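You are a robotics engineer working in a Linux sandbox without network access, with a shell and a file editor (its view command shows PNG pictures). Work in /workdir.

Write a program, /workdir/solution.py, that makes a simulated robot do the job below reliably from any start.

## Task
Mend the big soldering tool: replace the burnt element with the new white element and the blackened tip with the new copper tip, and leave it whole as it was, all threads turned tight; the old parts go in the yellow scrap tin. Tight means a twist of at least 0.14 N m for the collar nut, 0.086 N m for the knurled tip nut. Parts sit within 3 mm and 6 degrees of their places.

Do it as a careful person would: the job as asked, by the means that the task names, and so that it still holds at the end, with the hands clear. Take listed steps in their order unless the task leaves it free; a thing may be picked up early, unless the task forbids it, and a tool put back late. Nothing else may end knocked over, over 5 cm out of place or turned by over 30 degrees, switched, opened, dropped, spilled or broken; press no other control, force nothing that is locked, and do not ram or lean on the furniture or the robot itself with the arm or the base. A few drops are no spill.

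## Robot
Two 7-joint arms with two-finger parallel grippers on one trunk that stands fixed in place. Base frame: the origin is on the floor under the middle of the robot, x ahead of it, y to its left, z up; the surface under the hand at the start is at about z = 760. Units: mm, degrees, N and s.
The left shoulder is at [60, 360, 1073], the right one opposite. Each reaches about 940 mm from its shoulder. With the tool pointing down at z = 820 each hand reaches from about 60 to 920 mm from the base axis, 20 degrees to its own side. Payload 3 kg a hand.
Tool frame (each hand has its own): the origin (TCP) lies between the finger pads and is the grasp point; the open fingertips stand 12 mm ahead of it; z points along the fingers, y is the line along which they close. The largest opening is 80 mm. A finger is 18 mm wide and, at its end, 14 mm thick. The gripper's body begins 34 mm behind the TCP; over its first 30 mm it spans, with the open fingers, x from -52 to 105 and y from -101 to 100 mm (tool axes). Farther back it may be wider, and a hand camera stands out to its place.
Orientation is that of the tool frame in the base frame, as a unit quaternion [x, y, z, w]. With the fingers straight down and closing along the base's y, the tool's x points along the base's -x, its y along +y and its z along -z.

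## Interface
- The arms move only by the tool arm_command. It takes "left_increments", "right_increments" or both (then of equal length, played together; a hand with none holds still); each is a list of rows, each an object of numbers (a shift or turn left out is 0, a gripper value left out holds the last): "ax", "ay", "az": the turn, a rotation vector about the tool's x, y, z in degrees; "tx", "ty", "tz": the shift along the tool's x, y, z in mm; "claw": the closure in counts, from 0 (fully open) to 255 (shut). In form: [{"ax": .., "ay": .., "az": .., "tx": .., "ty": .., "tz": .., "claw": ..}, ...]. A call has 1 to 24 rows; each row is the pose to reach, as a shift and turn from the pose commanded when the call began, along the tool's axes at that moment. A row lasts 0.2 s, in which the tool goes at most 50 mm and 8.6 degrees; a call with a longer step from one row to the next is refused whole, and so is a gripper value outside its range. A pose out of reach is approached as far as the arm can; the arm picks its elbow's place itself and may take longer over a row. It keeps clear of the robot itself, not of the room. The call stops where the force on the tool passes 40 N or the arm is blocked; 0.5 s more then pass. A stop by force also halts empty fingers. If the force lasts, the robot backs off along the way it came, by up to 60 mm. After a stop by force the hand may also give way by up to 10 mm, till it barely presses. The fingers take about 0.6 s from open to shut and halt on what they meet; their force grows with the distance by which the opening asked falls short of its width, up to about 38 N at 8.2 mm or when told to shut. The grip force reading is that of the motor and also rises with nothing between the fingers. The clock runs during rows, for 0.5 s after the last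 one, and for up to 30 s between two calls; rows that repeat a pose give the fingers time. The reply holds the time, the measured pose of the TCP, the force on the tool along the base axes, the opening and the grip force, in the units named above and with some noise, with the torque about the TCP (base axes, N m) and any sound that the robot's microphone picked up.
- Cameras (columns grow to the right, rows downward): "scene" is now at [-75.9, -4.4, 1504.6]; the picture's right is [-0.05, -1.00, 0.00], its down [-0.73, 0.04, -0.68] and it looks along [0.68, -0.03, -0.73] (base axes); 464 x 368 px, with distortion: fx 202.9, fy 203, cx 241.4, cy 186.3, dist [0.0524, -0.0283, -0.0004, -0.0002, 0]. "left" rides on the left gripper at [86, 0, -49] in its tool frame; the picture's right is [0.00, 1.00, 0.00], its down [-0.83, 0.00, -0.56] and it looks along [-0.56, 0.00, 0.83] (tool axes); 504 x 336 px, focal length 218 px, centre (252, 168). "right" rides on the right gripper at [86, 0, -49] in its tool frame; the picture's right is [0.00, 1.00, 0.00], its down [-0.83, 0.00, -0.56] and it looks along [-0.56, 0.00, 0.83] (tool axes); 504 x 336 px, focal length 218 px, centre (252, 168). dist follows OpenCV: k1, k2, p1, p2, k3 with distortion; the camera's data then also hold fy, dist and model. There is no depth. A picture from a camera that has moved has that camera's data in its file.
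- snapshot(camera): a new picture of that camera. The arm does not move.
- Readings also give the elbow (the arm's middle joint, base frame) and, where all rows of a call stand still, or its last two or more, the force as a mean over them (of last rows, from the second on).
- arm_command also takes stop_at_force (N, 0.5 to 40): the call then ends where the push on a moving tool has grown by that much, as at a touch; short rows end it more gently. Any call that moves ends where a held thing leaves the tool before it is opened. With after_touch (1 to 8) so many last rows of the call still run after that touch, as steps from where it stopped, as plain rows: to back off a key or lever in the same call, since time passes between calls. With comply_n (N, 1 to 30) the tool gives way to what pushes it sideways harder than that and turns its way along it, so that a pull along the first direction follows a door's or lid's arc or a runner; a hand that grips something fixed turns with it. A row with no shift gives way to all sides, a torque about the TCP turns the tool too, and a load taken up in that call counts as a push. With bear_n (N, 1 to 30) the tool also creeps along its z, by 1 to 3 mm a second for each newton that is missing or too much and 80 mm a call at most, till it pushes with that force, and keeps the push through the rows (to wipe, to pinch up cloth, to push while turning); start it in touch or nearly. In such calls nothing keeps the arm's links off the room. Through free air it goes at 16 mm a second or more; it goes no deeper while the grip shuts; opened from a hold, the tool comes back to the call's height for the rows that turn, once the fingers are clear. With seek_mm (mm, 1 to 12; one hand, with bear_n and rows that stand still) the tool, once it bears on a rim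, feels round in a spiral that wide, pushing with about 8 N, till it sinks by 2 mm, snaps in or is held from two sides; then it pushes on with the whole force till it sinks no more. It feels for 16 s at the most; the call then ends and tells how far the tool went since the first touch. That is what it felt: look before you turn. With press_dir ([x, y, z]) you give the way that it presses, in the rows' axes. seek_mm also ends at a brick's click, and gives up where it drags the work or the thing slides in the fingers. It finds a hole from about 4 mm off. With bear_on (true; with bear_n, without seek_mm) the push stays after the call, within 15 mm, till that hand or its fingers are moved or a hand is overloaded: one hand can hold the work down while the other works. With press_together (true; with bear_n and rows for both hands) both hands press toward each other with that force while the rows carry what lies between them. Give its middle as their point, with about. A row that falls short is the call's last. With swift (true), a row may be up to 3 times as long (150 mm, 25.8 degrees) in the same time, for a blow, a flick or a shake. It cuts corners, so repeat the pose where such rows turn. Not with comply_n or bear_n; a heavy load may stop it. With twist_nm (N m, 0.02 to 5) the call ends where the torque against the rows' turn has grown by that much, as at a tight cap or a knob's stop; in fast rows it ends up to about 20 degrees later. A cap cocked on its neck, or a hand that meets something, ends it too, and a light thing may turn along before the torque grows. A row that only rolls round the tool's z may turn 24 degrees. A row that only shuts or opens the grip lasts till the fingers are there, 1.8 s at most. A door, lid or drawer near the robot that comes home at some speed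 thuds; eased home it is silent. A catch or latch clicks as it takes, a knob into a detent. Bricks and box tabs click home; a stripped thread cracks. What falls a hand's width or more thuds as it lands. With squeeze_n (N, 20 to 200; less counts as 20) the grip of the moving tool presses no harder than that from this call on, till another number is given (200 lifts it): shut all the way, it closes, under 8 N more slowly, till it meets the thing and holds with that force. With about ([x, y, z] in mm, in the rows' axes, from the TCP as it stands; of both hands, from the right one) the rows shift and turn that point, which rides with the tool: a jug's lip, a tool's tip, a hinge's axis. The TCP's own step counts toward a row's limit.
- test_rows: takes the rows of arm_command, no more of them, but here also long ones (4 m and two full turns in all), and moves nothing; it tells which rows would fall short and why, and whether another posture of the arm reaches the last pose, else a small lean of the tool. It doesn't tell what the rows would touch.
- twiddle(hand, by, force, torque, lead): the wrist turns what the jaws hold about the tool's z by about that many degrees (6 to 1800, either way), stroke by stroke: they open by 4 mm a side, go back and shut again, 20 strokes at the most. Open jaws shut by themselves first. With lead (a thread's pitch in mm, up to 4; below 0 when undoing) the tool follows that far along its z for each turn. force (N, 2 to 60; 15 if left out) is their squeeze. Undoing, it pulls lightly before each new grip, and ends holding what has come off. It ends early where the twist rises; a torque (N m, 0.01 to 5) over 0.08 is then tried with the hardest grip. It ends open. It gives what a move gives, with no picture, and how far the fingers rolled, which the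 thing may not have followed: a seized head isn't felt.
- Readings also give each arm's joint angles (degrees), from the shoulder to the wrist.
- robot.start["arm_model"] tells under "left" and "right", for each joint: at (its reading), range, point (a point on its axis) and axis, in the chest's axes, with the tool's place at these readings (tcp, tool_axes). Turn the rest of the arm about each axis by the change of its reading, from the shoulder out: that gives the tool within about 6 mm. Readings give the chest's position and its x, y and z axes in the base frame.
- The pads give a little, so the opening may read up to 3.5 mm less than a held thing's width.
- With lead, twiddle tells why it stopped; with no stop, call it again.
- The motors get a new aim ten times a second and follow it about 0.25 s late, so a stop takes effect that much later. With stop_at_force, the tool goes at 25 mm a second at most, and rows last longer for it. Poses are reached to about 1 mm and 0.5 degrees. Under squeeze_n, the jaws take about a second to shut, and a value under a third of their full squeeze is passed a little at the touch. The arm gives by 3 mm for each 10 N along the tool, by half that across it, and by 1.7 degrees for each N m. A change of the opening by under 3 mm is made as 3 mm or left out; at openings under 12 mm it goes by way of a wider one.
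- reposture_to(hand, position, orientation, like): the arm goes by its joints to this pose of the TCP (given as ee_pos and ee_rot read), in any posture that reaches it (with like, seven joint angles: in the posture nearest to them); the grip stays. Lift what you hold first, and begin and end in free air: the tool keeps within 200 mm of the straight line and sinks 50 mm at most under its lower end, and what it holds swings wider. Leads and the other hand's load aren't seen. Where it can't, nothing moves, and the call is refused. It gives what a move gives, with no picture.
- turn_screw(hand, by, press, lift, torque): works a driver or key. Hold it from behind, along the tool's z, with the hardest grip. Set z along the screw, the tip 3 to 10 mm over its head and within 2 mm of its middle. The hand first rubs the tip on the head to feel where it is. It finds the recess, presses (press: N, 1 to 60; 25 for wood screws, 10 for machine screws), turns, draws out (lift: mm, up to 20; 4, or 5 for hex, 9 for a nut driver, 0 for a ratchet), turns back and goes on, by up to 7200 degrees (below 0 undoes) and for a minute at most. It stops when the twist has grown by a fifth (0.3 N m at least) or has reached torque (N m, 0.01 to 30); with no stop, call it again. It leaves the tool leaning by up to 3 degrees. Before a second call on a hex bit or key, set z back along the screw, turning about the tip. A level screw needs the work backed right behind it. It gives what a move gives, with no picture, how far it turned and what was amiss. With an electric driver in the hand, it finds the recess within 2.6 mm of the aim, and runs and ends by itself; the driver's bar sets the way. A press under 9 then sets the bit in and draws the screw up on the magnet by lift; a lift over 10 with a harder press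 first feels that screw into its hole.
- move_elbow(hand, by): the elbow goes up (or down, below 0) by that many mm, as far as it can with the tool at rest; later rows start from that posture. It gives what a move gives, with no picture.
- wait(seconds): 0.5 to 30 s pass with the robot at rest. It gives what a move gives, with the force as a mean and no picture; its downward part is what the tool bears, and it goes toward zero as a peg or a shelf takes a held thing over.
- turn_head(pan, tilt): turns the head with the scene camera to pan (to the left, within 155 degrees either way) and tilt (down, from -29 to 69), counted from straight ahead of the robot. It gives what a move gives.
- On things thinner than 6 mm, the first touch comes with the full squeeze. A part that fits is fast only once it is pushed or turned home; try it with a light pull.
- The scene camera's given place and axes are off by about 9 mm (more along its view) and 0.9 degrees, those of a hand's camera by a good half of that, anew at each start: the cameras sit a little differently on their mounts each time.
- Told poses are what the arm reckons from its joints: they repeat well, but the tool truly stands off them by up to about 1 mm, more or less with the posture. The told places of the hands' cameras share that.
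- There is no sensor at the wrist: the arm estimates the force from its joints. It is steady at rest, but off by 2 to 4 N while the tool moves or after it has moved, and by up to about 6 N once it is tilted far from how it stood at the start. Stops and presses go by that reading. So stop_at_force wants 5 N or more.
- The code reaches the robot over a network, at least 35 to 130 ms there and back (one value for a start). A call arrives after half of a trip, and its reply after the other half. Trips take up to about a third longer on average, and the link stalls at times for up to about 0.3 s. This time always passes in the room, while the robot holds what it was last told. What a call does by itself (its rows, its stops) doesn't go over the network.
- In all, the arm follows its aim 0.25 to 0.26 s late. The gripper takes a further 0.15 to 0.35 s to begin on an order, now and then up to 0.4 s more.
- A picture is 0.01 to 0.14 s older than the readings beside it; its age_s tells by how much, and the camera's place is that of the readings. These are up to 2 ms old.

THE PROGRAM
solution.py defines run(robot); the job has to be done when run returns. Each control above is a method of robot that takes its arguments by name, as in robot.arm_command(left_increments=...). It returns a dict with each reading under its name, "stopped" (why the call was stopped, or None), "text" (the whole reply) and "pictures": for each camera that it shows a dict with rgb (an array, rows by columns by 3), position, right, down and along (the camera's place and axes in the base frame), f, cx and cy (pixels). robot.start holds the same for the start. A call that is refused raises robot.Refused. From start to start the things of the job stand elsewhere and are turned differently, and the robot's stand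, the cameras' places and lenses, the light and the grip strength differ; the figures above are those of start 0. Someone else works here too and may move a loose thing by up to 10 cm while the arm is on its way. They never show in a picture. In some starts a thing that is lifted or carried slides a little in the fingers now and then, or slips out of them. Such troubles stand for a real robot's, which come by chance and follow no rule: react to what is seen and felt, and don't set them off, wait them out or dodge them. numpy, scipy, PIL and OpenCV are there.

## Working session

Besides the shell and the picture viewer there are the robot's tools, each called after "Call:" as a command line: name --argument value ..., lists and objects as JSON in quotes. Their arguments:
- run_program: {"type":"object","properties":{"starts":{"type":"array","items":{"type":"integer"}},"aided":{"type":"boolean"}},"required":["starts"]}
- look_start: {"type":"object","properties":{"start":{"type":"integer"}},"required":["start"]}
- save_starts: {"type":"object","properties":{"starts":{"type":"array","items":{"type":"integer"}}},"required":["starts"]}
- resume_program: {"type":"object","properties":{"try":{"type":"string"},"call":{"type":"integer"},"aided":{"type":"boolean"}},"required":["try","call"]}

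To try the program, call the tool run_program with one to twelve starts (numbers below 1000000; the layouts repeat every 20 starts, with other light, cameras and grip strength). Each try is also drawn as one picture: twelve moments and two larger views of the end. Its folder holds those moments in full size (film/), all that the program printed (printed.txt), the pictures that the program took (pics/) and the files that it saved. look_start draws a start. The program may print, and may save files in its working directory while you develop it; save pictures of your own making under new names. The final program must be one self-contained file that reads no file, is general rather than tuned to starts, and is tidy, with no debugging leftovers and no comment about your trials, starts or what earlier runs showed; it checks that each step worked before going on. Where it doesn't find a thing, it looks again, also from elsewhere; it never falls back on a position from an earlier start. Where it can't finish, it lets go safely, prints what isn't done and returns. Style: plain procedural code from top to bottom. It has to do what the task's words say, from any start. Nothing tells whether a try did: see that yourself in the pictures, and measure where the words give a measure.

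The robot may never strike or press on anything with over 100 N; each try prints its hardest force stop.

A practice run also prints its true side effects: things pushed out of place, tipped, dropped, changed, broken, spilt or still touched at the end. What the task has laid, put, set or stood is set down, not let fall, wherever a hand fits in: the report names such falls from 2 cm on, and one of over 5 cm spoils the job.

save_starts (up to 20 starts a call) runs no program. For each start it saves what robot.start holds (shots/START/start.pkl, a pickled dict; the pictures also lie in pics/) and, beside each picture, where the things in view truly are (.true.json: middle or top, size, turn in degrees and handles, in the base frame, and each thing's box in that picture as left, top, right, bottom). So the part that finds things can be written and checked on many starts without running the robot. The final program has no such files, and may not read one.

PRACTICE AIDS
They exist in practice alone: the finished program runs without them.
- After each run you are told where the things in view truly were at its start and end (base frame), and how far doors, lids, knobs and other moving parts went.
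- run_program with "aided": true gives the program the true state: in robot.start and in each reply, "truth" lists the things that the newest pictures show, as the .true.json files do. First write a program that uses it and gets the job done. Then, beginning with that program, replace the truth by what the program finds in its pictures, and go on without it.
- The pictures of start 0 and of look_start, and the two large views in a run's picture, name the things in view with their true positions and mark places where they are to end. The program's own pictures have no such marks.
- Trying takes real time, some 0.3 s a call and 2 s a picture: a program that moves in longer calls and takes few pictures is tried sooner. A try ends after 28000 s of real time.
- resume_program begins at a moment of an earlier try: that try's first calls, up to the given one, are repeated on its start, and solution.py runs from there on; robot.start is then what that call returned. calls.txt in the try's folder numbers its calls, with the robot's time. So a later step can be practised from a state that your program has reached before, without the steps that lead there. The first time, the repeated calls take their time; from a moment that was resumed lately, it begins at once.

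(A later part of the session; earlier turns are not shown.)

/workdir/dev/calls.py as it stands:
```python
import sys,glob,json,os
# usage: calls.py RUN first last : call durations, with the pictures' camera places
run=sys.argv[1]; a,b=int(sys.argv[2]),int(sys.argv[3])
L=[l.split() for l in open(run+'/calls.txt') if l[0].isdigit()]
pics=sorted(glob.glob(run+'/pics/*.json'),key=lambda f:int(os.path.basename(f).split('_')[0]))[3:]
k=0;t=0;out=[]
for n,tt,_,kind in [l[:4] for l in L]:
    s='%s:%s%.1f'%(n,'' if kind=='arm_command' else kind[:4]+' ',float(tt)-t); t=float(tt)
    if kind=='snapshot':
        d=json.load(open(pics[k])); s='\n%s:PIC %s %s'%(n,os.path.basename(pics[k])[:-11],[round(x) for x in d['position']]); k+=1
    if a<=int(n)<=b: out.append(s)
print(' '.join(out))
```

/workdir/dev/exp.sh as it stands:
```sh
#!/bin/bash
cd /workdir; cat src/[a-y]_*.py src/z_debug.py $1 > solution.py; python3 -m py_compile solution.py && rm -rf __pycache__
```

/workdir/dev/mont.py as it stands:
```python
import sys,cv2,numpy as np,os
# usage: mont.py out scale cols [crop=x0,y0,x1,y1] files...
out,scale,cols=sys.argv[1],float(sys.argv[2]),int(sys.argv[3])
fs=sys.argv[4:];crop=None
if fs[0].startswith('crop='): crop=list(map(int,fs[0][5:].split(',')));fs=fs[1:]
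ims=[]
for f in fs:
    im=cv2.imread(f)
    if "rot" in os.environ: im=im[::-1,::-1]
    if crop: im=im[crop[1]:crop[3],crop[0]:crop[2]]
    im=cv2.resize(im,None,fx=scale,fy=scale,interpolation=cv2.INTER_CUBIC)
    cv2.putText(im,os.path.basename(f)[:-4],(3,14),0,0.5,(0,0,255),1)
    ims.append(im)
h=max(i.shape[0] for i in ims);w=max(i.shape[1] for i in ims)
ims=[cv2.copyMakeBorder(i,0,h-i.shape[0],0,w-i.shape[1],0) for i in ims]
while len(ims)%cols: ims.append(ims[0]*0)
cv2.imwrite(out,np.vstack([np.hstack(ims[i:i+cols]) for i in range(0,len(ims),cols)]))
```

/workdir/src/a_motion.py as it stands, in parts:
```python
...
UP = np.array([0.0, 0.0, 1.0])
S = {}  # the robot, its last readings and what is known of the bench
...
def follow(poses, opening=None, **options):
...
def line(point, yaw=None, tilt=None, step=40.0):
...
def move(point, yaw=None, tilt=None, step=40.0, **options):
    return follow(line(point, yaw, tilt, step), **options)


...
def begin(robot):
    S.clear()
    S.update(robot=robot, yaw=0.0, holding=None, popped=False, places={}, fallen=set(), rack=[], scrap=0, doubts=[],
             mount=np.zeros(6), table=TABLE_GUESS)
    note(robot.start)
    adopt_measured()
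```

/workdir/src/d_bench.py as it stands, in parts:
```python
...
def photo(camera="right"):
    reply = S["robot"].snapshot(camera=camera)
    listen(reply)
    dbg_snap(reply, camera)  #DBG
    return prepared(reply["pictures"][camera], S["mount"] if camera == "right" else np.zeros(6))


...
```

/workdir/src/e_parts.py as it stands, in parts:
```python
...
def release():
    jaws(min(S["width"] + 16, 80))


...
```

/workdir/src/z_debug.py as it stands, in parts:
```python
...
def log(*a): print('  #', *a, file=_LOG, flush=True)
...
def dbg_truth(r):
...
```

View /workdir/runs/053_start265/film.png

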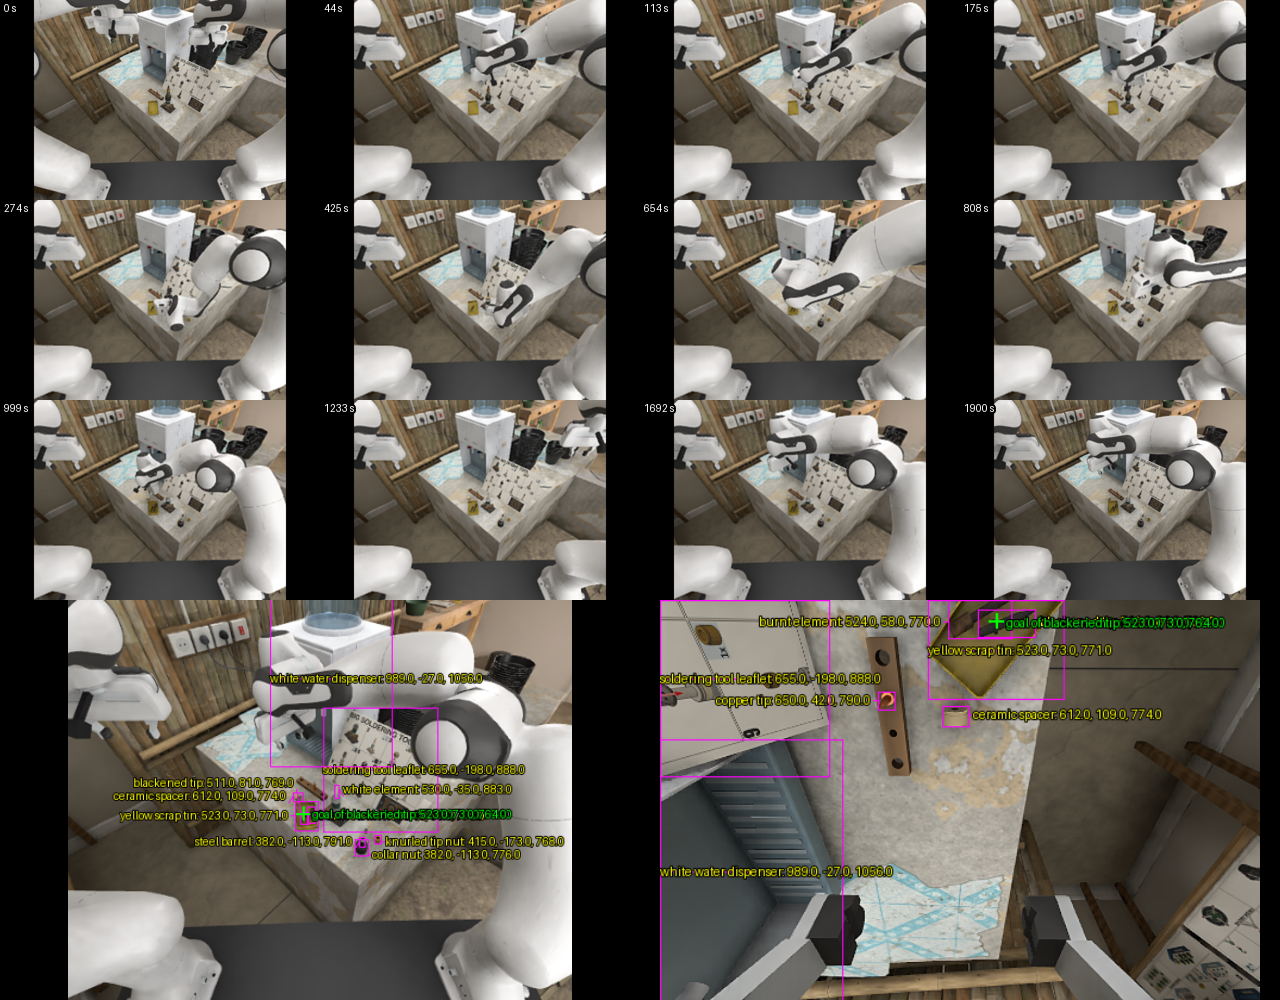

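```bash
cd /workdir; python3 dev/calls.py runs/053_start265 355 371 | cut -c1-230; python3 dev/calls.py runs/053_start265 425 466 | tail -2 ; python3 dev/calls.py runs/053_start265 520 1036 | awk '{ if (length($0)>62) print substr($0,1,260)}' | head -70; cd runs/053_start265/pics; rot=1 python3 /workdir/dev/mont.py /tmp/m.png 0.85 3 431_right.png 442_right.png 445_right.png 460_right.png 470_right.png 475_right.png 520_right.png 526_right.png 530_right.png
```

```text
355:0.7 356:0.8 357:3.1 358:5.1 359:1.7 360:1.2 361:4.7 362:2.1 363:1.8 
364:PIC 412 [497, 20, 954] 365:3.0 366:1.6 
367:PIC 415 [447, -91, 861] 368:1.8 369:4.6 370:0.7 371:1.2
425:PIC 477 [429, 12, 904] 426:2.0 427:3.9 428:4.7 429:2.2 430:repo 2.8 431:0.8 432:test 0.0 433:3.7 434:2.7 435:1.6 436:test 0.0 437:0.8 438:0.7 439:0.8 440:0.7 441:4.6 442:2.7 443:1.2 444:1.2 445:2.2 446:1.7 447:1.9 448:test 0.1 449:3.7 450:3.1 451:1.5 452:test 0.1 453:4.5 454:4.6 455:1.6 456:1.1 457:1.2 458:1.7 459:1.0 460:1.7 461:1.4 462:2.9 463:repo 1.3 464:3.8 465:1.9 
466:PIC 520 [355, 51, 1084]
524:PIC 581 [466, 35, 904] 525:1.6 526:3.8 527:4.6 528:2.1 529:repo 5.4 530:0.7 531:test 0.1 532:4.0 533:0.9 534:1.4 535:test 0.0 536:0.8 537:0.7 538:0.8 539:1.0 540:4.5 541:3.0 542:0.8 543:1.6 544:2.2 545:1.8 546:test 0.0 547:2.8 548:0.9 549:1.5 550:test 0.1 
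566:PIC 624 [687, 156, 1085] 567:3.4 568:4.6 569:2.2 570:repo 1.2 571:3.7 572:1.9 
579:PIC 638 [689, 152, 906] 580:1.5 581:4.0 582:4.5 583:2.2 584:repo 5.2 585:0.8 586:test 0.0 587:3.6 588:0.9 589:1.4 590:test 0.0 591:0.8 592:0.7 593:0.8 594:0.8 595:4.5 596:2.8 597:1.1 598:2.2 599:1.8 600:test 0.0 601:0.8 602:1.1 603:1.3 604:test 0.1 605:4.6
620:PIC 680 [689, 154, 1084] 621:3.7 622:4.6 623:2.1 624:repo 1.8 625:3.8 626:1.9 
633:PIC 694 [688, 151, 906] 634:1.6 635:3.8 636:4.5 637:2.3 638:repo 5.6 639:0.8 640:test 0.0 641:3.6 642:0.9 643:1.4 644:test 0.1 645:0.7 646:0.8 647:4.5 648:3.1 649:0.8 650:1.6 651:2.2 652:1.7 653:test 0.1 654:0.7 655:1.0 656:1.4 657:test 0.0 658:4.6 659:4.5
673:PIC 735 [688, 152, 1084] 674:3.7 675:4.6 676:2.1 677:repo 1.8 678:3.5 679:2.0 
686:PIC 748 [685, 152, 906] 687:1.6 688:3.7 689:4.6 690:2.2 691:repo 5.5 692:0.7 693:test 0.1 694:3.5 695:1.0 696:1.3 697:test 0.1 698:0.7 699:0.8 700:0.8 701:0.7 702:4.6 703:2.7 704:1.7 705:2.1 706:1.8 707:test 0.1 708:0.7 709:1.0 710:1.3 711:test 0.1 712:4.6
727:PIC 790 [689, 153, 1084] 728:3.7 729:4.6 730:2.1 731:repo 1.8 732:3.6 733:1.9 
740:PIC 804 [688, 151, 906] 741:1.6 742:4.0 743:4.7 744:2.1 745:repo 5.8 746:0.8 747:test 0.0 748:3.6 749:0.9 750:1.5 751:test 0.1 752:0.7 753:0.8 754:0.8 755:0.7 756:4.6 757:2.7 758:1.0 759:2.1 760:1.8 761:test 0.1 762:0.7 763:1.0 764:1.3 765:test 0.1 766:4.6
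781:PIC 846 [689, 155, 1084] 782:3.7 783:4.7 784:2.2 785:repo 1.8 786:3.5 787:2.0 
794:PIC 859 [684, 154, 903] 795:1.6 796:4.1 797:4.6 798:2.2 799:repo 5.7 800:0.8 801:test 0.0 802:3.7 803:1.1 804:1.4 805:test 0.0 806:0.8 807:0.7 808:4.6 809:2.8 810:1.8 811:2.2 812:1.7 813:test 0.1 814:0.8 815:0.9 816:1.4 817:test 0.0 818:4.6 819:4.6 820:2.4
833:PIC 899 [690, 153, 1084] 834:3.7 835:4.6 836:2.2 837:repo 1.6 838:3.6 839:2.0 
846:PIC 913 [688, 147, 906] 847:1.7 848:3.8 849:4.8 850:2.3 851:repo 5.2 852:0.8 853:test 0.0 854:3.6 855:0.9 856:1.4 857:test 0.0 858:0.8 859:0.8 860:0.7 861:0.8 862:4.5 863:2.8 864:1.6 865:2.2 866:1.8 867:test 0.0 868:0.8 869:0.9 870:1.4 871:test 0.0 872:4.6
887:PIC 954 [690, 152, 1084] 888:3.6 889:4.7 890:2.2 891:repo 1.7 892:3.6 893:2.0 
900:PIC 968 [686, 155, 905] 901:1.6 902:3.7 903:4.6 904:2.2 905:repo 5.9 906:0.7 907:test 0.1 908:3.5 909:1.0 910:1.3 911:test 0.1 912:0.8 913:1.5 914:5.3 915:2.7 916:1.2 917:2.1 918:1.9 919:test 0.1 920:0.8 921:1.1 922:1.3 923:test 0.1 924:4.5 925:4.6 926:2.5
939:PIC 1008 [689, 155, 1085] 940:4.1 941:4.5 942:2.2 943:repo 1.7 944:3.6 945:2.1 
952:PIC 1021 [685, 154, 903] 953:1.6 954:3.9 955:5.3 956:2.2 957:repo 5.3 958:0.7 959:test 0.1 960:3.7 961:1.7 962:1.4 963:test 0.0 964:0.8 965:0.7 966:4.6 967:2.8 968:1.6 969:2.2 970:1.8 971:test 0.0 972:0.8 973:0.9 974:1.4 975:test 0.1 976:4.5 977:4.6 978:2.
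991:PIC 1061 [689, 151, 1085] 992:3.9 993:4.5 994:2.3 995:repo 1.8 996:3.7 997:2.0 
1004:PIC 1074 [686, 150, 901] 1005:1.6 1006:4.1 1007:4.5 1008:2.2 1009:repo 4.9 1010:0.7 1011:test 0.1 1012:3.5 1013:1.1 1014:1.4 1015:test 0.0 1016:0.8 1017:0.8 1018:0.8 1019:4.5 1020:2.8 1021:1.1 1022:2.2 1023:1.7 1024:test 0.1 1025:0.8 1026:0.9 1027:1.4 102
```

View /tmp/m.png

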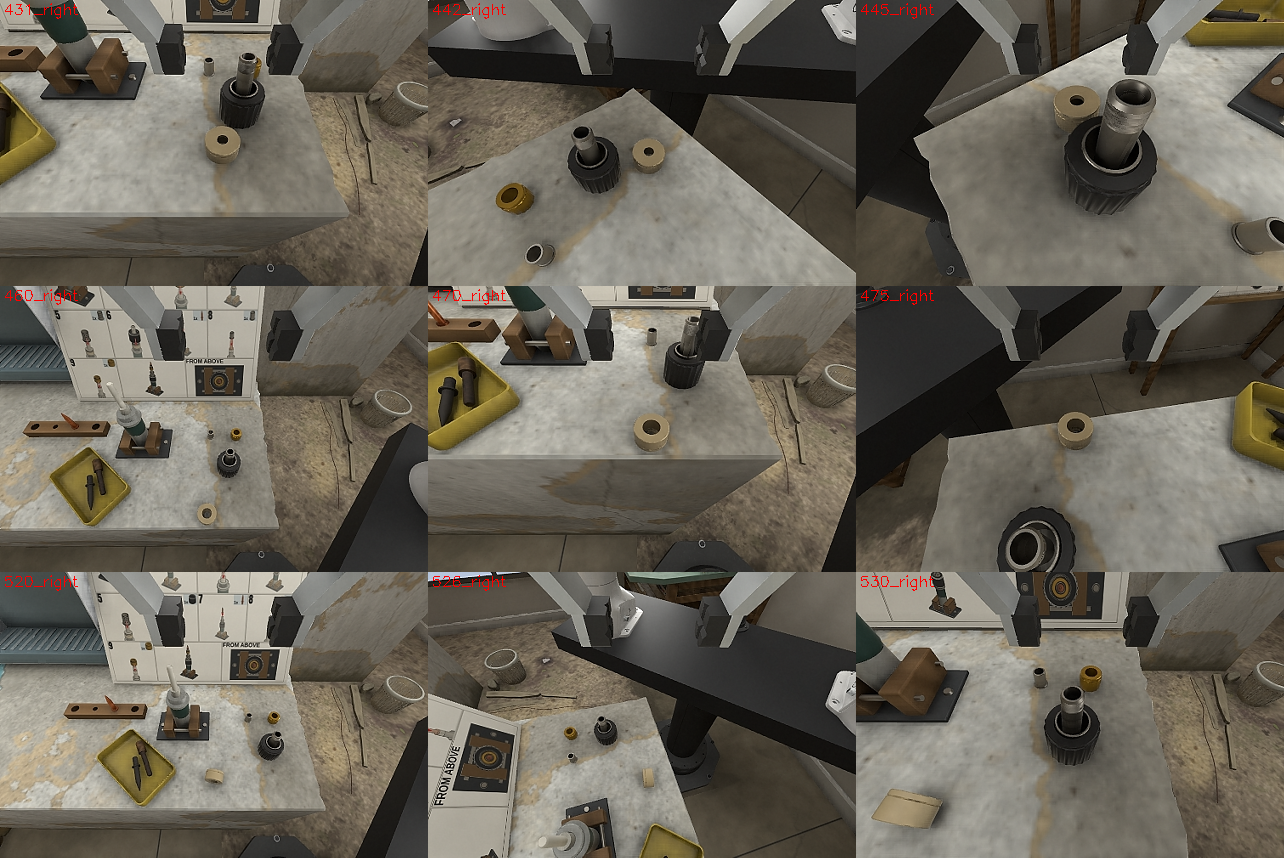

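```bash
cd /workdir; python3 dev/calls.py runs/053_start265 518 640 | cut -c1-420; cd runs/053_start265/pics; rot=1 python3 /workdir/dev/mont.py /tmp/m.png 0.85 3 574_right.png 581_right.png 624_right.png 638_right.png 694_right.png 748_right.png 804_right.png 859_right.png 913_right.png
```

```text
518:PIC 574 [331, 54, 905] 519:3.4 
520:PIC 576 [325, -62, 905] 521:3.4 
522:PIC 579 [441, -78, 905] 523:3.4 
524:PIC 581 [466, 35, 904] 525:1.6 526:3.8 527:4.6 528:2.1 529:repo 5.4 530:0.7 531:test 0.1 532:4.0 533:0.9 534:1.4 535:test 0.0 536:0.8 537:0.7 538:0.8 539:1.0 540:4.5 541:3.0 542:0.8 543:1.6 544:2.2 545:1.8 546:test 0.0 547:2.8 548:0.9 549:1.5 550:test 0.1 551:4.5 552:4.6 553:2.4 554:1.3 555:1.2 556:1.7 557:1.8 558:3.2 559:1.1 
560:PIC 618 [552, 173, 1084] 561:3.4 
562:PIC 620 [547, 57, 1084] 563:3.4 
564:PIC 622 [662, 43, 1084] 565:3.4 
566:PIC 624 [687, 156, 1085] 567:3.4 568:4.6 569:2.2 570:repo 1.2 571:3.7 572:1.9 
573:PIC 632 [554, 171, 906] 574:3.4 
575:PIC 634 [548, 55, 905] 576:3.4 
577:PIC 636 [663, 38, 905] 578:3.4 
579:PIC 638 [689, 152, 906] 580:1.5 581:4.0 582:4.5 583:2.2 584:repo 5.2 585:0.8 586:test 0.0 587:3.6 588:0.9 589:1.4 590:test 0.0 591:0.8 592:0.7 593:0.8 594:0.8 595:4.5 596:2.8 597:1.1 598:2.2 599:1.8 600:test 0.0 601:0.8 602:1.1 603:1.3 604:test 0.1 605:4.6 606:4.5 607:2.4 608:1.2 609:1.4 610:1.7 611:1.8 612:3.2 613:1.1 
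614:PIC 674 [554, 173, 1084] 615:3.4 
616:PIC 676 [548, 57, 1085] 617:3.4 
618:PIC 678 [662, 41, 1085] 619:3.4 
620:PIC 680 [689, 154, 1084] 621:3.7 622:4.6 623:2.1 624:repo 1.8 625:3.8 626:1.9 
627:PIC 687 [553, 170, 906] 628:3.4 
629:PIC 689 [547, 54, 905] 630:3.4 
631:PIC 692 [662, 38, 905] 632:3.4 
633:PIC 694 [688, 151, 906] 634:1.6 635:3.8 636:4.5 637:2.3 638:repo 5.6 639:0.8 640:test 0.0
```

View /tmp/m.png

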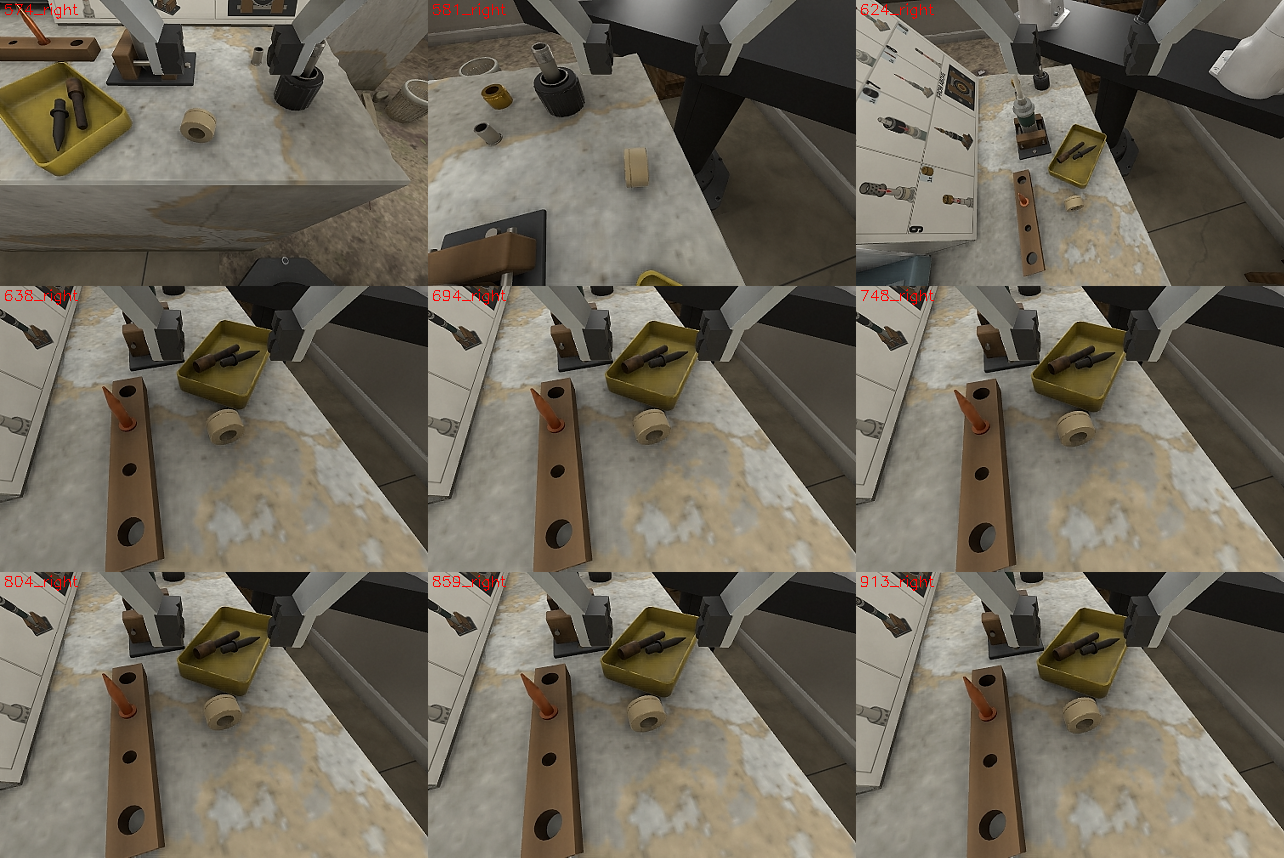

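```bash
cd /workdir; cat runs/053_start267/calls.txt | head -5; grep -v "arm_command$\|snapshot$\|test_rows$\|reposture_to$" runs/053_start267/calls.txt | head; python3 - <<'E'
import difflib
def L(r):
    R=[l.split() for l in open(f'runs/{r}/calls.txt') if l[0].isdigit()]; t=0;o=[]
    for n,tt,_,k in [x[:4] for x in R]: o.append((int(n),k[:4],float(tt)-t)); t=float(tt)
    return o
a,b=L('053_start260'),L('053_start267')
# dynamic alignment
import numpy as np
n,m=len(a),len(b); D=np.zeros((n+1,m+1)); D[:,0]=np.arange(n+1); D[0]=np.arange(m+1)
c=lambda i,j:(min(abs(a[i][2]-b[j][2]),2) if a[i][1]==b[j][1] else 3)
for i in range(n):
    for j in range(max(0,i-40),min(m,i+40)):
        D[i+1,j+1]=min(D[i,j]+c(i,j),(D[i,j+1] if abs(i-j-1)<39 else 1e9)+1,(D[i+1,j] if abs(i+1-j)<39 else 1e9)+1)
    for j in list(range(0,max(0,i-40)))+list(range(min(m,i+40),m)): D[i+1,j+1]=1e9
i,j=n,m;out=[]
while i>0 and j>0:
    if abs(D[i,j]-D[i-1,j-1]-c(i-1,j-1))<1e-9:
        if c(i-1,j-1)>0.7: out.append('%d/%d %s %.1f/%.1f'%(i,j,a[i-1][1],a[i-1][2],b[j-1][2]))
        i-=1;j-=1
    elif abs(D[i,j]-D[i-1,j]-1)<1e-9: out.append('%d/- %s %.1f'%(i,a[i-1][1],a[i-1][2])); i-=1
    else: out.append('-/%d %s %.1f'%(j,b[j-1][1],b[j-1][2])); j-=1
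print('; '.join(out[::-1]))
E
grep -l "passed its limit" runs/0[45]*/log.txt | while read f; do echo $f; grep -B1 "passed its limit" $f | grep -v "|" | grep -v "^--" | cut -c1-120; done
```

```text
1 2.4 s arm_command
2 2.5 s snapshot
3 5.0 s arm_command
4 7.0 s arm_command
5 7.0 s snapshot
1/1 arm_ 3.1/2.4; 4/4 arm_ 1.1/2.0; 44/- arm_ 0.7; 45/- arm_ 0.7; 50/- arm_ 0.7; 51/- arm_ 2.4; 52/- arm_ 0.7; 53/- arm_ 0.7; 55/- arm_ 2.7; 56/- arm_ 1.6; 57/- arm_ 0.7; -/90 arm_ 1.2; -/91 arm_ 2.8; -/92 arm_ 1.6; -/94 arm_ 2.5; 108/103 arm_ 1.0/2.4; 118/113 arm_ 1.5/2.4; 119/114 arm_ 1.2/1.9; -/119 arm_ 0.8; 130/126 arm_ 1.5/2.4; 131/127 arm_ 0.7/1.5; 144/- arm_ 0.7; 145/- arm_ 0.7; 147/- arm_ 0.7; 176/169 arm_ 3.5/2.6; 199/192 arm_ 0.9/1.6; -/246 arm_ 0.8; -/247 arm_ 0.8; -/248 arm_ 0.7; -/273 arm_ 0.8; -/274 arm_ 0.8; 343/- arm_ 0.8; 345/- arm_ 4.8; -/345 arm_ 4.6; 351/- arm_ 3.8; -/355 arm_ 0.8; 363/360 arm_ 1.2/2.4; 365/- arm_ 2.2; 366/- repo 2.2; 368/363 arm_ 1.5/2.2; 388/- arm_ 0.7; -/385 arm_ 3.0; 392/- arm_ 3.4; 393/- arm_ 6.4; 402/395 repo 2.5/5.5; -/404 arm_ 0.9; 419/- arm_ 0.7; 421/- arm_ 0.7; 423/- arm_ 4.5; 424/- arm_ 4.6; 425/- arm_ 0.9; -/419 arm_ 4.6; -/422 arm_ 1.8; 445/- arm_ 0.7; 446/- arm_ 0.8; 456/- arm_ 0.7; 458/- arm_ 0.7; 460/- arm_ 0.7; -/462 arm_ 0.8; 483/470 arm_ 2.1/1.4; 524/511 arm_ 3.0/2.3; -/512 arm_ 7.7; 558/- arm_ 0.8; 559/- arm_ 0.7; 567/- arm_ 0.7; 568/- arm_ 0.8; -/578 arm_ 0.8; -/579 arm_ 0.8; -/596 arm_ 0.8; -/597 arm_ 0.8; -/652 arm_ 1.2; -/653 arm_ 3.2; -/654 arm_ 1.7; -/655 arm_ 3.3; -/656 arm_ 1.2; -/657 arm_ 3.3; -/658 arm_ 1.8; -/659 arm_ 3.2; -/664 arm_ 1.2; -/665 arm_ 3.2; -/667 arm_ 3.2; -/669 arm_ 3.3; -/671 arm_ 3.2; -/672 arm_ 1.2; -/677 arm_ 3.3; -/679 arm_ 3.2; -/680 arm_ 1.2; -/681 arm_ 3.3; -/682 arm_ 1.8; -/683 arm_ 3.2; -/684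 arm_ 1.4; -/685 arm_ 1.4; -/694 arm_ 0.8; -/695 arm_ 0.8; 706/718 arm_ 2.3/1.6; 707/719 arm_ 1.5/0.8; 750/762 arm_ 2.8/3.5; 751/763 arm_ 1.7/2.6; 810/822 arm_ 2.0/1.2
runs/040_start82/log.txt
146 lower<park<transfer p 425.4,-160.3,778.6 y35 t-0 e 0,0,0 er 0,0,0 F -0.7,-0.6,-0.4 M 0.02,-0.27,0.19 w 10.6 g 27.8 J
runs/042_start123/log.txt
297 undo_collar<run p 633.9,-140.8,885.6 y172 t-77 e 0,0,0 er 0,0,0 F 3.2,1.6,-1.4 M -0.34,-0.08,-0.21 w 38.6 g 41.7 J 3
runs/043_start155/log.txt
237 undo_collar<run p 562.6,-71.4,884.9 y182 t-77 e 0,0,0 er 0,0,0 F -0.8,-0.7,2 M 0.01,0.11,-0.24 w 38.2 g 25.6 J 39,21
678 undo_collar<close_up<run p 562.7,-71.4,883.5 y182 t-77 e 0,0,0 er 0,0,0 F -1.2,-0.7,-0.2 M -0.1,-0.02,-0.31 w 38.2 g
runs/044_start128/log.txt
runs/048_start201/log.txt
486 look<look_all_round<inspect p 675.3,-3.1,1038.9 y69 t1 e 0,0,0 er 0,0,0 F -0.3,-0.2,1.8 M 0.01,0.06,-0.07 w 23.9 g 0
  # TESTFAIL new tip GiveUp('a move was stopped: stopped in row 6 (right hand): the force on the tool passed its limit a
    raise GiveUp(f"a move was stopped: {why}")
<run_path>.GiveUp: a move was stopped: stopped in row 6 (right hand): the force on the tool passed its limit at 40 N (th
runs/048_start202/log.txt
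453 look_all_round<inspect<search p 515.3,109.6,1038.4 y120 t-1 e 0,0,0 er 0,0,0 F 0.1,-0.8,0.8 M -0.03,-0.31,0.13 w 24.
  # TESTFAIL new tip GiveUp('a move was stopped: stopped in row 14 (right hand): the force on the tool passed its limit 
    raise GiveUp(f"a move was stopped: {why}")
<run_path>.GiveUp: a move was stopped: stopped in row 14 (right hand): the force on the tool passed its limit at 40 N (t
760 look<look_all_round<inspect p 534.2,118.5,1037.6 y125 t1 e 0,0,0 er 0,0,0 F 2.1,1.9,1 M -0.16,0.11,-0.17 w 24.0 g 0.
  # TESTFAIL new element GiveUp('a move was stopped: stopped in row 14 (right hand): the force on the tool passed its li
    raise GiveUp(f"a move was stopped: {why}")
<run_path>.GiveUp: a move was stopped: stopped in row 14 (right hand): the force on the tool passed its limit at 40 N (t
runs/051_start228/log.txt
1284 undo_collar<close_up<run p 447.1,-149.9,882.7 y180 t-77 e 0,0,0 er 0,0,0 F 0.2,0.4,-0.3 M 0.63,0.13,0.48 w 38.9 g 3
runs/051_start233/log.txt
343 settle<lower<park p 389,-99.7,830.7 y-25 t0 e 0,0,0 er 0,0,0 F -0.4,1.7,-1.3 M -0.16,-0.1,-0.03 w 6.6 g 41.3 J 32,8,
```

```bash
cd /workdir; cat > dev/exp7.py <<'E'

def run(robot):
    begin(robot)
    dbg_truth(robot.start); log('AT', S['pos'], S['yaw'], S['width'], S['force'])
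    photo()
    for k in range(1):
        poses = line(S['aim']); follow(poses * 2); photo()
    release(); photo()
    follow(line(S['aim']) * 3); photo()
    for dz in (5, 10, 20, 25):
        move(S['aim'] + dz * UP); photo()
E
dev/exp.sh dev/exp7.py
```

```text
(no output)
```

Call:
resume_program --try "053_start262" --call 441 --aided true

```text
start 262: the program ran to its end; ended at 724 s after 15 calls; force stops 0; side effects: bi barrel is still touched; picture: runs/054_start262/film.png
truly, at the start (base frame, mm): steel barrel middle [450.0, -50.0, 907.0], turned -90.0 degrees; vented heat shield middle [450.0, -50.0, 894.0], turned -90.0 degrees; copper tip middle [480.0, 90.0, 790.0], turned 90.0 degrees; tip sleeve middle [450.0, -50.0, 949.0], turned -90.0 degrees; white element middle [480.0, 50.0, 793.0], turned 90.0 degrees; collar nut middle [450.0, -50.0, 867.0], turned -90.0 degrees; knurled tip nut middle [450.0, -50.0, 936.0], turned -90.0 degrees; blackened tip middle [450.0, -50.0, 951.0], turned -90.0 degrees; scrap top [409.0, 143.0, 764.0], turned -96.0 degrees; dispenser cold tap lever middle [651.0, 225.0, 1021.0], turned to -0.0 degrees (shut 0.0, open 25.0); dispenser hot tap lever middle [651.0, 335.0, 1021.0], turned to -0.0 degrees (shut 0.0, open 25.0); soldering tool leaflet middle [654.0, -77.0, 888.0], turned -90.0 degrees; white water dispenser middle [768.0, 280.0, 1056.0], turned 90.0 degrees; yellow scrap tin middle [409.0, 143.0, 771.0], turned -96.0 degrees
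truly, at the end (base frame, mm): ceramic spacer middle [450.0, -51.0, 869.0], turned -155.0 degrees; steel barrel middle [448.0, -42.0, 978.0], turned -77.0 degrees; vented heat shield middle [452.0, -39.0, 965.0], turned -63.0 degrees; copper tip middle [480.0, 90.0, 790.0], turned 90.0 degrees; tip sleeve middle [465.0, -180.0, 769.0], turned 73.0 degrees; white element middle [450.0, -50.0, 884.0], turned -7.0 degrees; collar nut middle [449.0, -45.0, 938.0], turned -171.0 degrees; knurled tip nut middle [465.0, -230.0, 768.0], turned 90.0 degrees; burnt element middle [417.0, 160.0, 770.0], turned -2.0 degrees; blackened tip middle [399.0, 157.0, 769.0], turned -9.0 degrees; scrap top [409.0, 143.0, 764.0], turned -96.0 degrees; soldering tool leaflet middle [654.0, -77.0, 888.0], turned -90.0 degrees; yellow scrap tin middle [409.0, 143.0, 771.0], turned -96.0 degrees; dispenser hot tap lever middle [651.0, 335.0, 1021.0], turned to -0.0 degrees (shut 0.0, open 25.0); dispenser cold tap lever middle [651.0, 225.0, 1021.0], turned to -0.0 degrees (shut 0.0, open 25.0); white water dispenser middle [768.0, 280.0, 1056.0], turned 90.0 degrees
truly, parts that move: dispenser cold tap lever turns from 0 (shut) to 25 (open) degrees: -0 at the start, -0 to -0 on the way, -0 at the end; dispenser hot tap lever turns from 0 (shut) to 25 (open) degrees: -0 at the start, -0 to -0 on the way, -0 at the end
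```

```bash
cd /workdir; cut -c1-200 runs/054_start262/log.txt; cd runs/054_start262/pics; ls | grep right.png | tail -9 | tr '\n' ' '; rot=1 python3 /workdir/dev/mont.py /tmp/m.png 2 3 crop=150,0,360,190 $(ls *_right.png | sort -n | tail -8 | head -6)
```

```text
      T barrel:452,-48,887-950/-76/2 shield:455,-45,889-922/-66/1 copper:480,90,761-819/90/0 sleeve:465,-180,760-778/73/0 white:452,-49,851-918/3/4 collar:451,-50,860-897/-175/7 knurled:465,-230,760-7
  # AT [447.5 -51.  934.4] 35.16271351386257 12.3 [-1.5  0.3 -1.2]
1 snap right run
      T burnt:417,160,758-782/-2/94
2 run p 446.9,-50.7,934.2 y35 t-1 e -0.6,0.3,-0.2 er 0.3,-0.2,-0.6 F -3.4,0.3,-1.7 M 0.05,0.37,0.11 w 12.4 g 23.7 J 32,3,7,137,-0,40,4
      T white:451,-49,851-918/3/3 collar:451,-50,860-897/-176/6
3 snap right run
4 jaws<release<run p 447.2,-52,933.6 y35 t-1 e -0.3,-1,-0.8 er -0.1,-0.1,-0.6 F 0.1,-1.2,-2.5 M -0.3,0.07,0.09 w 27.9 g 0.0 J 32,3,7,137,-1,41,4
      T barrel:448,-43,886-951/-77/5 shield:452,-41,888-923/-65/4 white:449,-46,851-919/-4/7 collar:449,-47,860-897/-175/8
5 snap right run
      T collar:449,-47,860-898/-175/8
6 run p 447.2,-52,933.6 y35 t-1 e -0.3,-1,-0.8 er -0.1,-0.1,-0.6 F 0.2,-1.2,-2.4 M -0.3,0.09,0.08 w 27.9 g 0.0 J 32,3,7,137,-1,41,4
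      T shield:452,-41,888-922/-65/5 collar:449,-47,859-898/-174/8
7 snap right run
8 run p 447.8,-51.7,938.3 y35 t-1 e 0.3,-0.7,-1.1 er -0.5,-0.4,-0.6 F -1.8,-0.8,-3.8 M -0.38,0.01,0.07 w 28.1 g 0.1 J 32,3,7,137,-1,42,5
      T barrel:449,-43,891-955/-77/4 shield:452,-40,893-927/-63/4 white:450,-46,855-923/-5/7 collar:449,-47,864-902/-171/9
9 snap right run
10 run p 447.8,-50.9,949.1 y35 t-1 e 0.3,0.1,-0.3 er -0.2,-0.5,-0.6 F -0.4,2.4,-3.1 M -0.21,0.09,-0.02 w 28.3 g 0.1 J 32,2,7,136,-1,43,5
      T barrel:449,-42,901-966/-77/4 shield:452,-39,904-937/-63/4 white:450,-46,851-919/-6/7 collar:449,-45,874-913/-171/8
11 snap right run
      T spacer:450,-49,859-880/-154/7 shield:452,-39,904-938/-63/4
12 run p 447.6,-51.1,969.3 y35 t-1 e 0.1,-0.1,-0.1 er -0,-0.6,-0.6 F -0.2,1.3,-3.7 M -0.19,-0.03,0.01 w 28.4 g 0.1 J 32,-1,7,136,-0,46,4
      T spacer:450,-51,861-877/-155/1 barrel:449,-42,922-986/-77/4 shield:452,-39,924-958/-63/4 white:450,-50,851-918/-7/1 collar:449,-45,895-933/-171/8
13 snap right run
14 run p 447.6,-51.4,993.8 y35 t-1 e 0.1,-0.4,-0.6 er -0.2,-0.5,-0.6 F 0.8,0.6,-2.9 M -0.19,0.1,0.11 w 28.4 g 0.0 J 32,-3,7,134,-0,49,4
      T spacer:450,-51,861-877/-155/0 barrel:449,-42,946-1010/-77/4 shield:452,-39,948-982/-63/4 white:450,-50,851-917/-7/0 collar:449,-45,919-958/-171/8
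15 snap right run
      T barrel:448,-42,946-1010/-77/4 shield:451,-39,948-982/-63/4
494_right.png 496_right.png 498_right.png 500_right.png 502_right.png 504_right.png 507_right.png 509_right.png 
```

View /tmp/m.png

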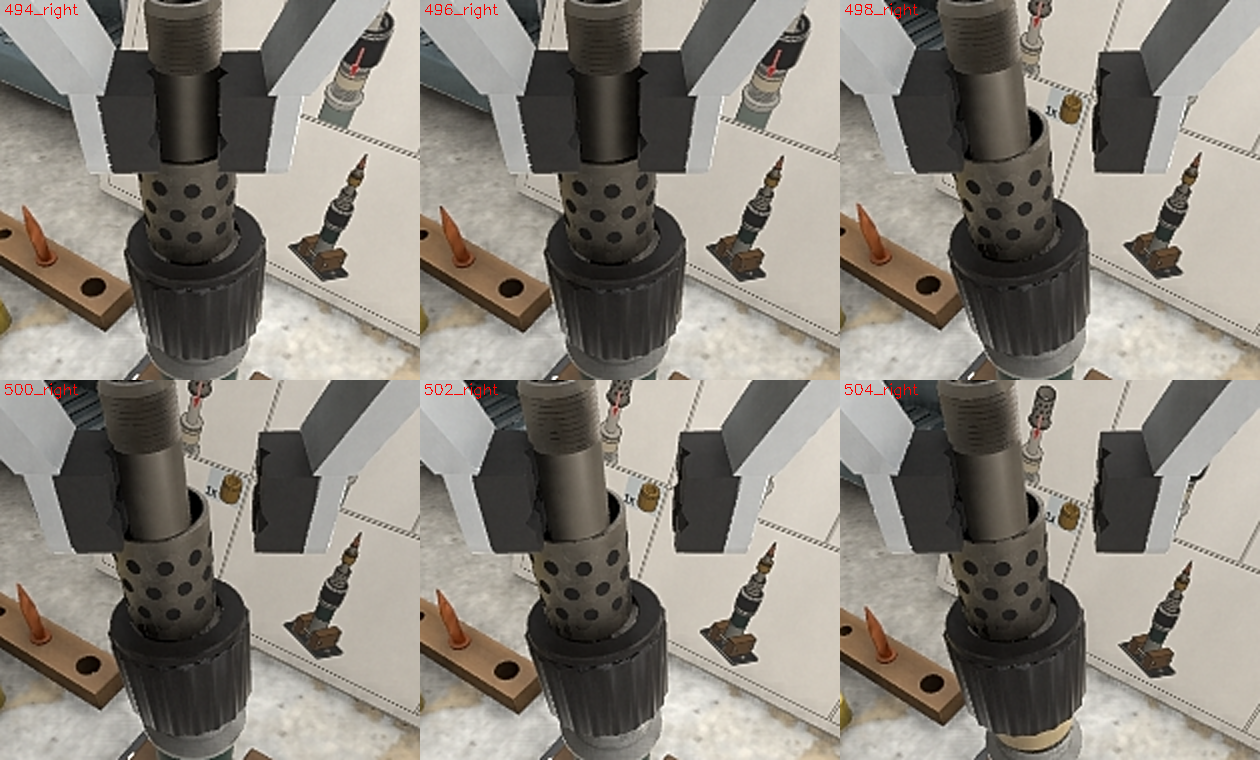

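```bash
cd /workdir; grep -hE "# CLOSE (barrel|head)" runs/04[1-5]_*/log.txt runs/05[0-2]_*/log.txt | sed -E 's/.*CLOSE (\w+).*\] ([0-9.]+) true(\(old\))? (\[[^]]*\]).*/\1 \2 \4/' | tr -d '[]' | awk '{e=sqrt($3*$3+$4*$4); n[$1]++; s[$1]+=e; b[$1" "int(e)]++} END{for(k in b) print k,b[k]; for(k in n) print k,n[k],s[k]/n[k]}' | sort; echo; for w in barrel head; do grep -hE "# HELD $w (look|down)" runs/04[1-5]_*/log.txt runs/05[0-2]_*/log.txt | sed -E 's/.*HELD (\w+) (look|down) ?([-0-9.]*) \[.*true-est(\(old\))? (\[[^]]*\]).*/\1 \2 \5 \3/' | tr -d '[]' | awk '{k=$1" "$2" x"int(($3<0?-$3:$3)); b[k]++} END{for(k in b) print k,b[k]}' | sort | tr '\n' ';'; echo; done; echo; grep -h -A40 "STEP put back barrel" runs/04[1-5]_*/log.txt runs/05[0-2]_*/log.txt >/dev/null; grep -hE "# HELD (barrel|head) down" runs/04[1-5]_*/log.txt runs/05[0-2]_*/log.txt | awk '{printf "%d\n",$5+100.5}' | sort -n | uniq -c | awk '{printf "%d:%d ",$2-100,$1}'
```

```text
barrel 0 28
barrel 1 35
barrel 2 1
barrel 3 4
barrel 4 3
barrel 5 14
barrel 6 1
barrel 86 2.0715
head 0 16
head 1 35
head 2 1
head 52 1.12073

barrel down x0 81;barrel down x1 25;barrel down x2 5;barrel down x3 3;barrel look x0 84;barrel look x1 25;barrel look x2 4;barrel look x3 2;barrel look x4 1;
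head down x0 73;head down x1 16;head look x0 73;head look x1 18;

-1:4 0:168 1:20 9:1 15:1 39:1 40:7 72:1 
```

```bash
cd /workdir; grep -E "# CLOSE (barrel|head)" runs/04[1-5]_*/log.txt runs/05[0-2]_*/log.txt | sed -E 's/runs.(.*)\/log.txt.*CLOSE (\w+).*\] ([0-9.]+) true(\(old\))? (\[[^]]*\])(.*)/\1 \2 \3 \5 \6/' | tr -d '[]' | awk '{e=sqrt($4*$4+$5*$5); if(e>2) print}' | cut -c1-80; echo; grep -E "# HELD (barrel|head) down (9|15|39|40|72)" runs/04[1-5]_*/log.txt runs/05[0-2]_*/log.txt | cut -c6-130; python3 dev/calls.py runs/053_start262 412 445
```

```text
043_start143 barrel 0.46  1.5  1.4 -0.3  yaw -110 tilt 0
043_start155 head 0.43 -0.1  2.2 -0.4  yaw 78 tilt 0
050_start202 barrel 0.31 -1.7  3.6 -0.4  yaw -164 tilt 0
050_start208 barrel 0.27 -2.3  5.5 -5.6  yaw 145 tilt 152
050_start208 barrel 0.25 -2.2  5.5 -4.7  yaw 146 tilt 152
050_start208 barrel 0.26 -2.6  5.1 -5.3  yaw 146 tilt 152
050_start208 barrel 0.28 -2.1  5.4 -5.7  yaw 145 tilt 152
050_start208 barrel 0.27 -2.4  4.1 -6.3  yaw 145 tilt 152
050_start208 barrel 0.26 -2.4  5.4 -5.3  yaw 146 tilt 152
050_start208 barrel 0.26 -2.2  5.3 -5.3  yaw 146 tilt 151
050_start208 barrel 0.27 -2.3  4.8 -5.   yaw 146 tilt 151
050_start208 barrel 0.27 -2.1  4.7 -6.2  yaw 146 tilt 151
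050_start208 barrel 0.26 -2.1  4.8 -5.9  yaw 146 tilt 151
050_start208 barrel 0.26 -2.3  5.2 -5.8  yaw 146 tilt 151
050_start208 barrel 0.26 -1.9  4.9 -5.3  yaw 146 tilt 151
051_start220 barrel 0.29 -2.3  4.6  0.6  yaw 137 tilt 0
051_start221 barrel 0.29 -4.   2.6 -0.7  yaw -169 tilt 0
051_start222 barrel 0.33 -2.5  2.4 -0.2  yaw 148 tilt 0
051_start223 barrel 0.30 -1.2  3.3 -0.6  yaw 178 tilt 0
051_start225 barrel 0.28 -2.4  5.6 -1.7  yaw 146 tilt 0
051_start231 barrel 0.30 -0.4  5.1 -1.2  yaw 178 tilt 0
052_start240 barrel 0.29 -2.   3.8  0.2  yaw 135 tilt 0
052_start242 barrel 0.34 -2.8  2.8 -0.8  yaw 151 tilt 0
052_start251 barrel 0.30 -2.6  5.2 -0.2  yaw 178 tilt 0

042_start133/log.txt:  # HELD head down 39.9 [-1.3 -0.  71.3] true-est [-0.6 -1.   1.2] tilt 1
043_start142/log.txt:  # HELD barrel down 72.0 [ 0.8  0.  58.6] true-est [-0.1  0.2  0.3] tilt 0
051_start220/log.txt:  # HELD barrel down 39.7 [-0.1 -0.  58. ] true-est [ 2.8 -0.4 -0.8] tilt 0
051_start221/log.txt:  # HELD barrel down 40.4 [-0.6 -0.  57.9] true-est [ 3.9 -0.2  0.8] tilt 0
051_start223/log.txt:  # HELD barrel down 40.0 [-0.3  0.  57.8] true-est [ 1.9 -0.4  0.6] tilt 1
051_start225/log.txt:  # HELD barrel down 39.9 [ 0.7 -0.  57.8] true-est [ 3.1 -0.2  0.7] tilt 1
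051_start231/log.txt:  # HELD barrel down 40.2 [-0.1 -0.  57.1] true-est [ 1.1 -0.1  1.2] tilt 0
052_start240/log.txt:  # HELD barrel down 40.2 [ 0.3  0.  51.2] true-est [ 3.9 -0.3 -0.9] tilt 0
052_start251/log.txt:  # HELD barrel down 39.0 [-0.4 -0.  50.7] true-est [ 2.6 -0.2 -1.1] tilt 0
412:3.3 413:repo 6.3 414:4.1 415:2.0 
416:PIC 466 [448, -282, 921] 417:3.0 418:1.2 
419:PIC 469 [328, -261, 907] 420:0.9 421:0.8 422:0.8 423:0.8 424:1.6 425:1.6 426:1.8 427:2.2 428:2.2 429:1.6 430:1.2 
431:PIC 482 [376, -102, 1083] 432:0.9 433:0.8 434:0.8 435:0.8 436:0.8 437:0.8 438:4.6 439:4.6 440:4.6 441:1.6 442:1.8 443:1.0 444:1.3 
445:PIC 496 [377, -101, 1032]
```

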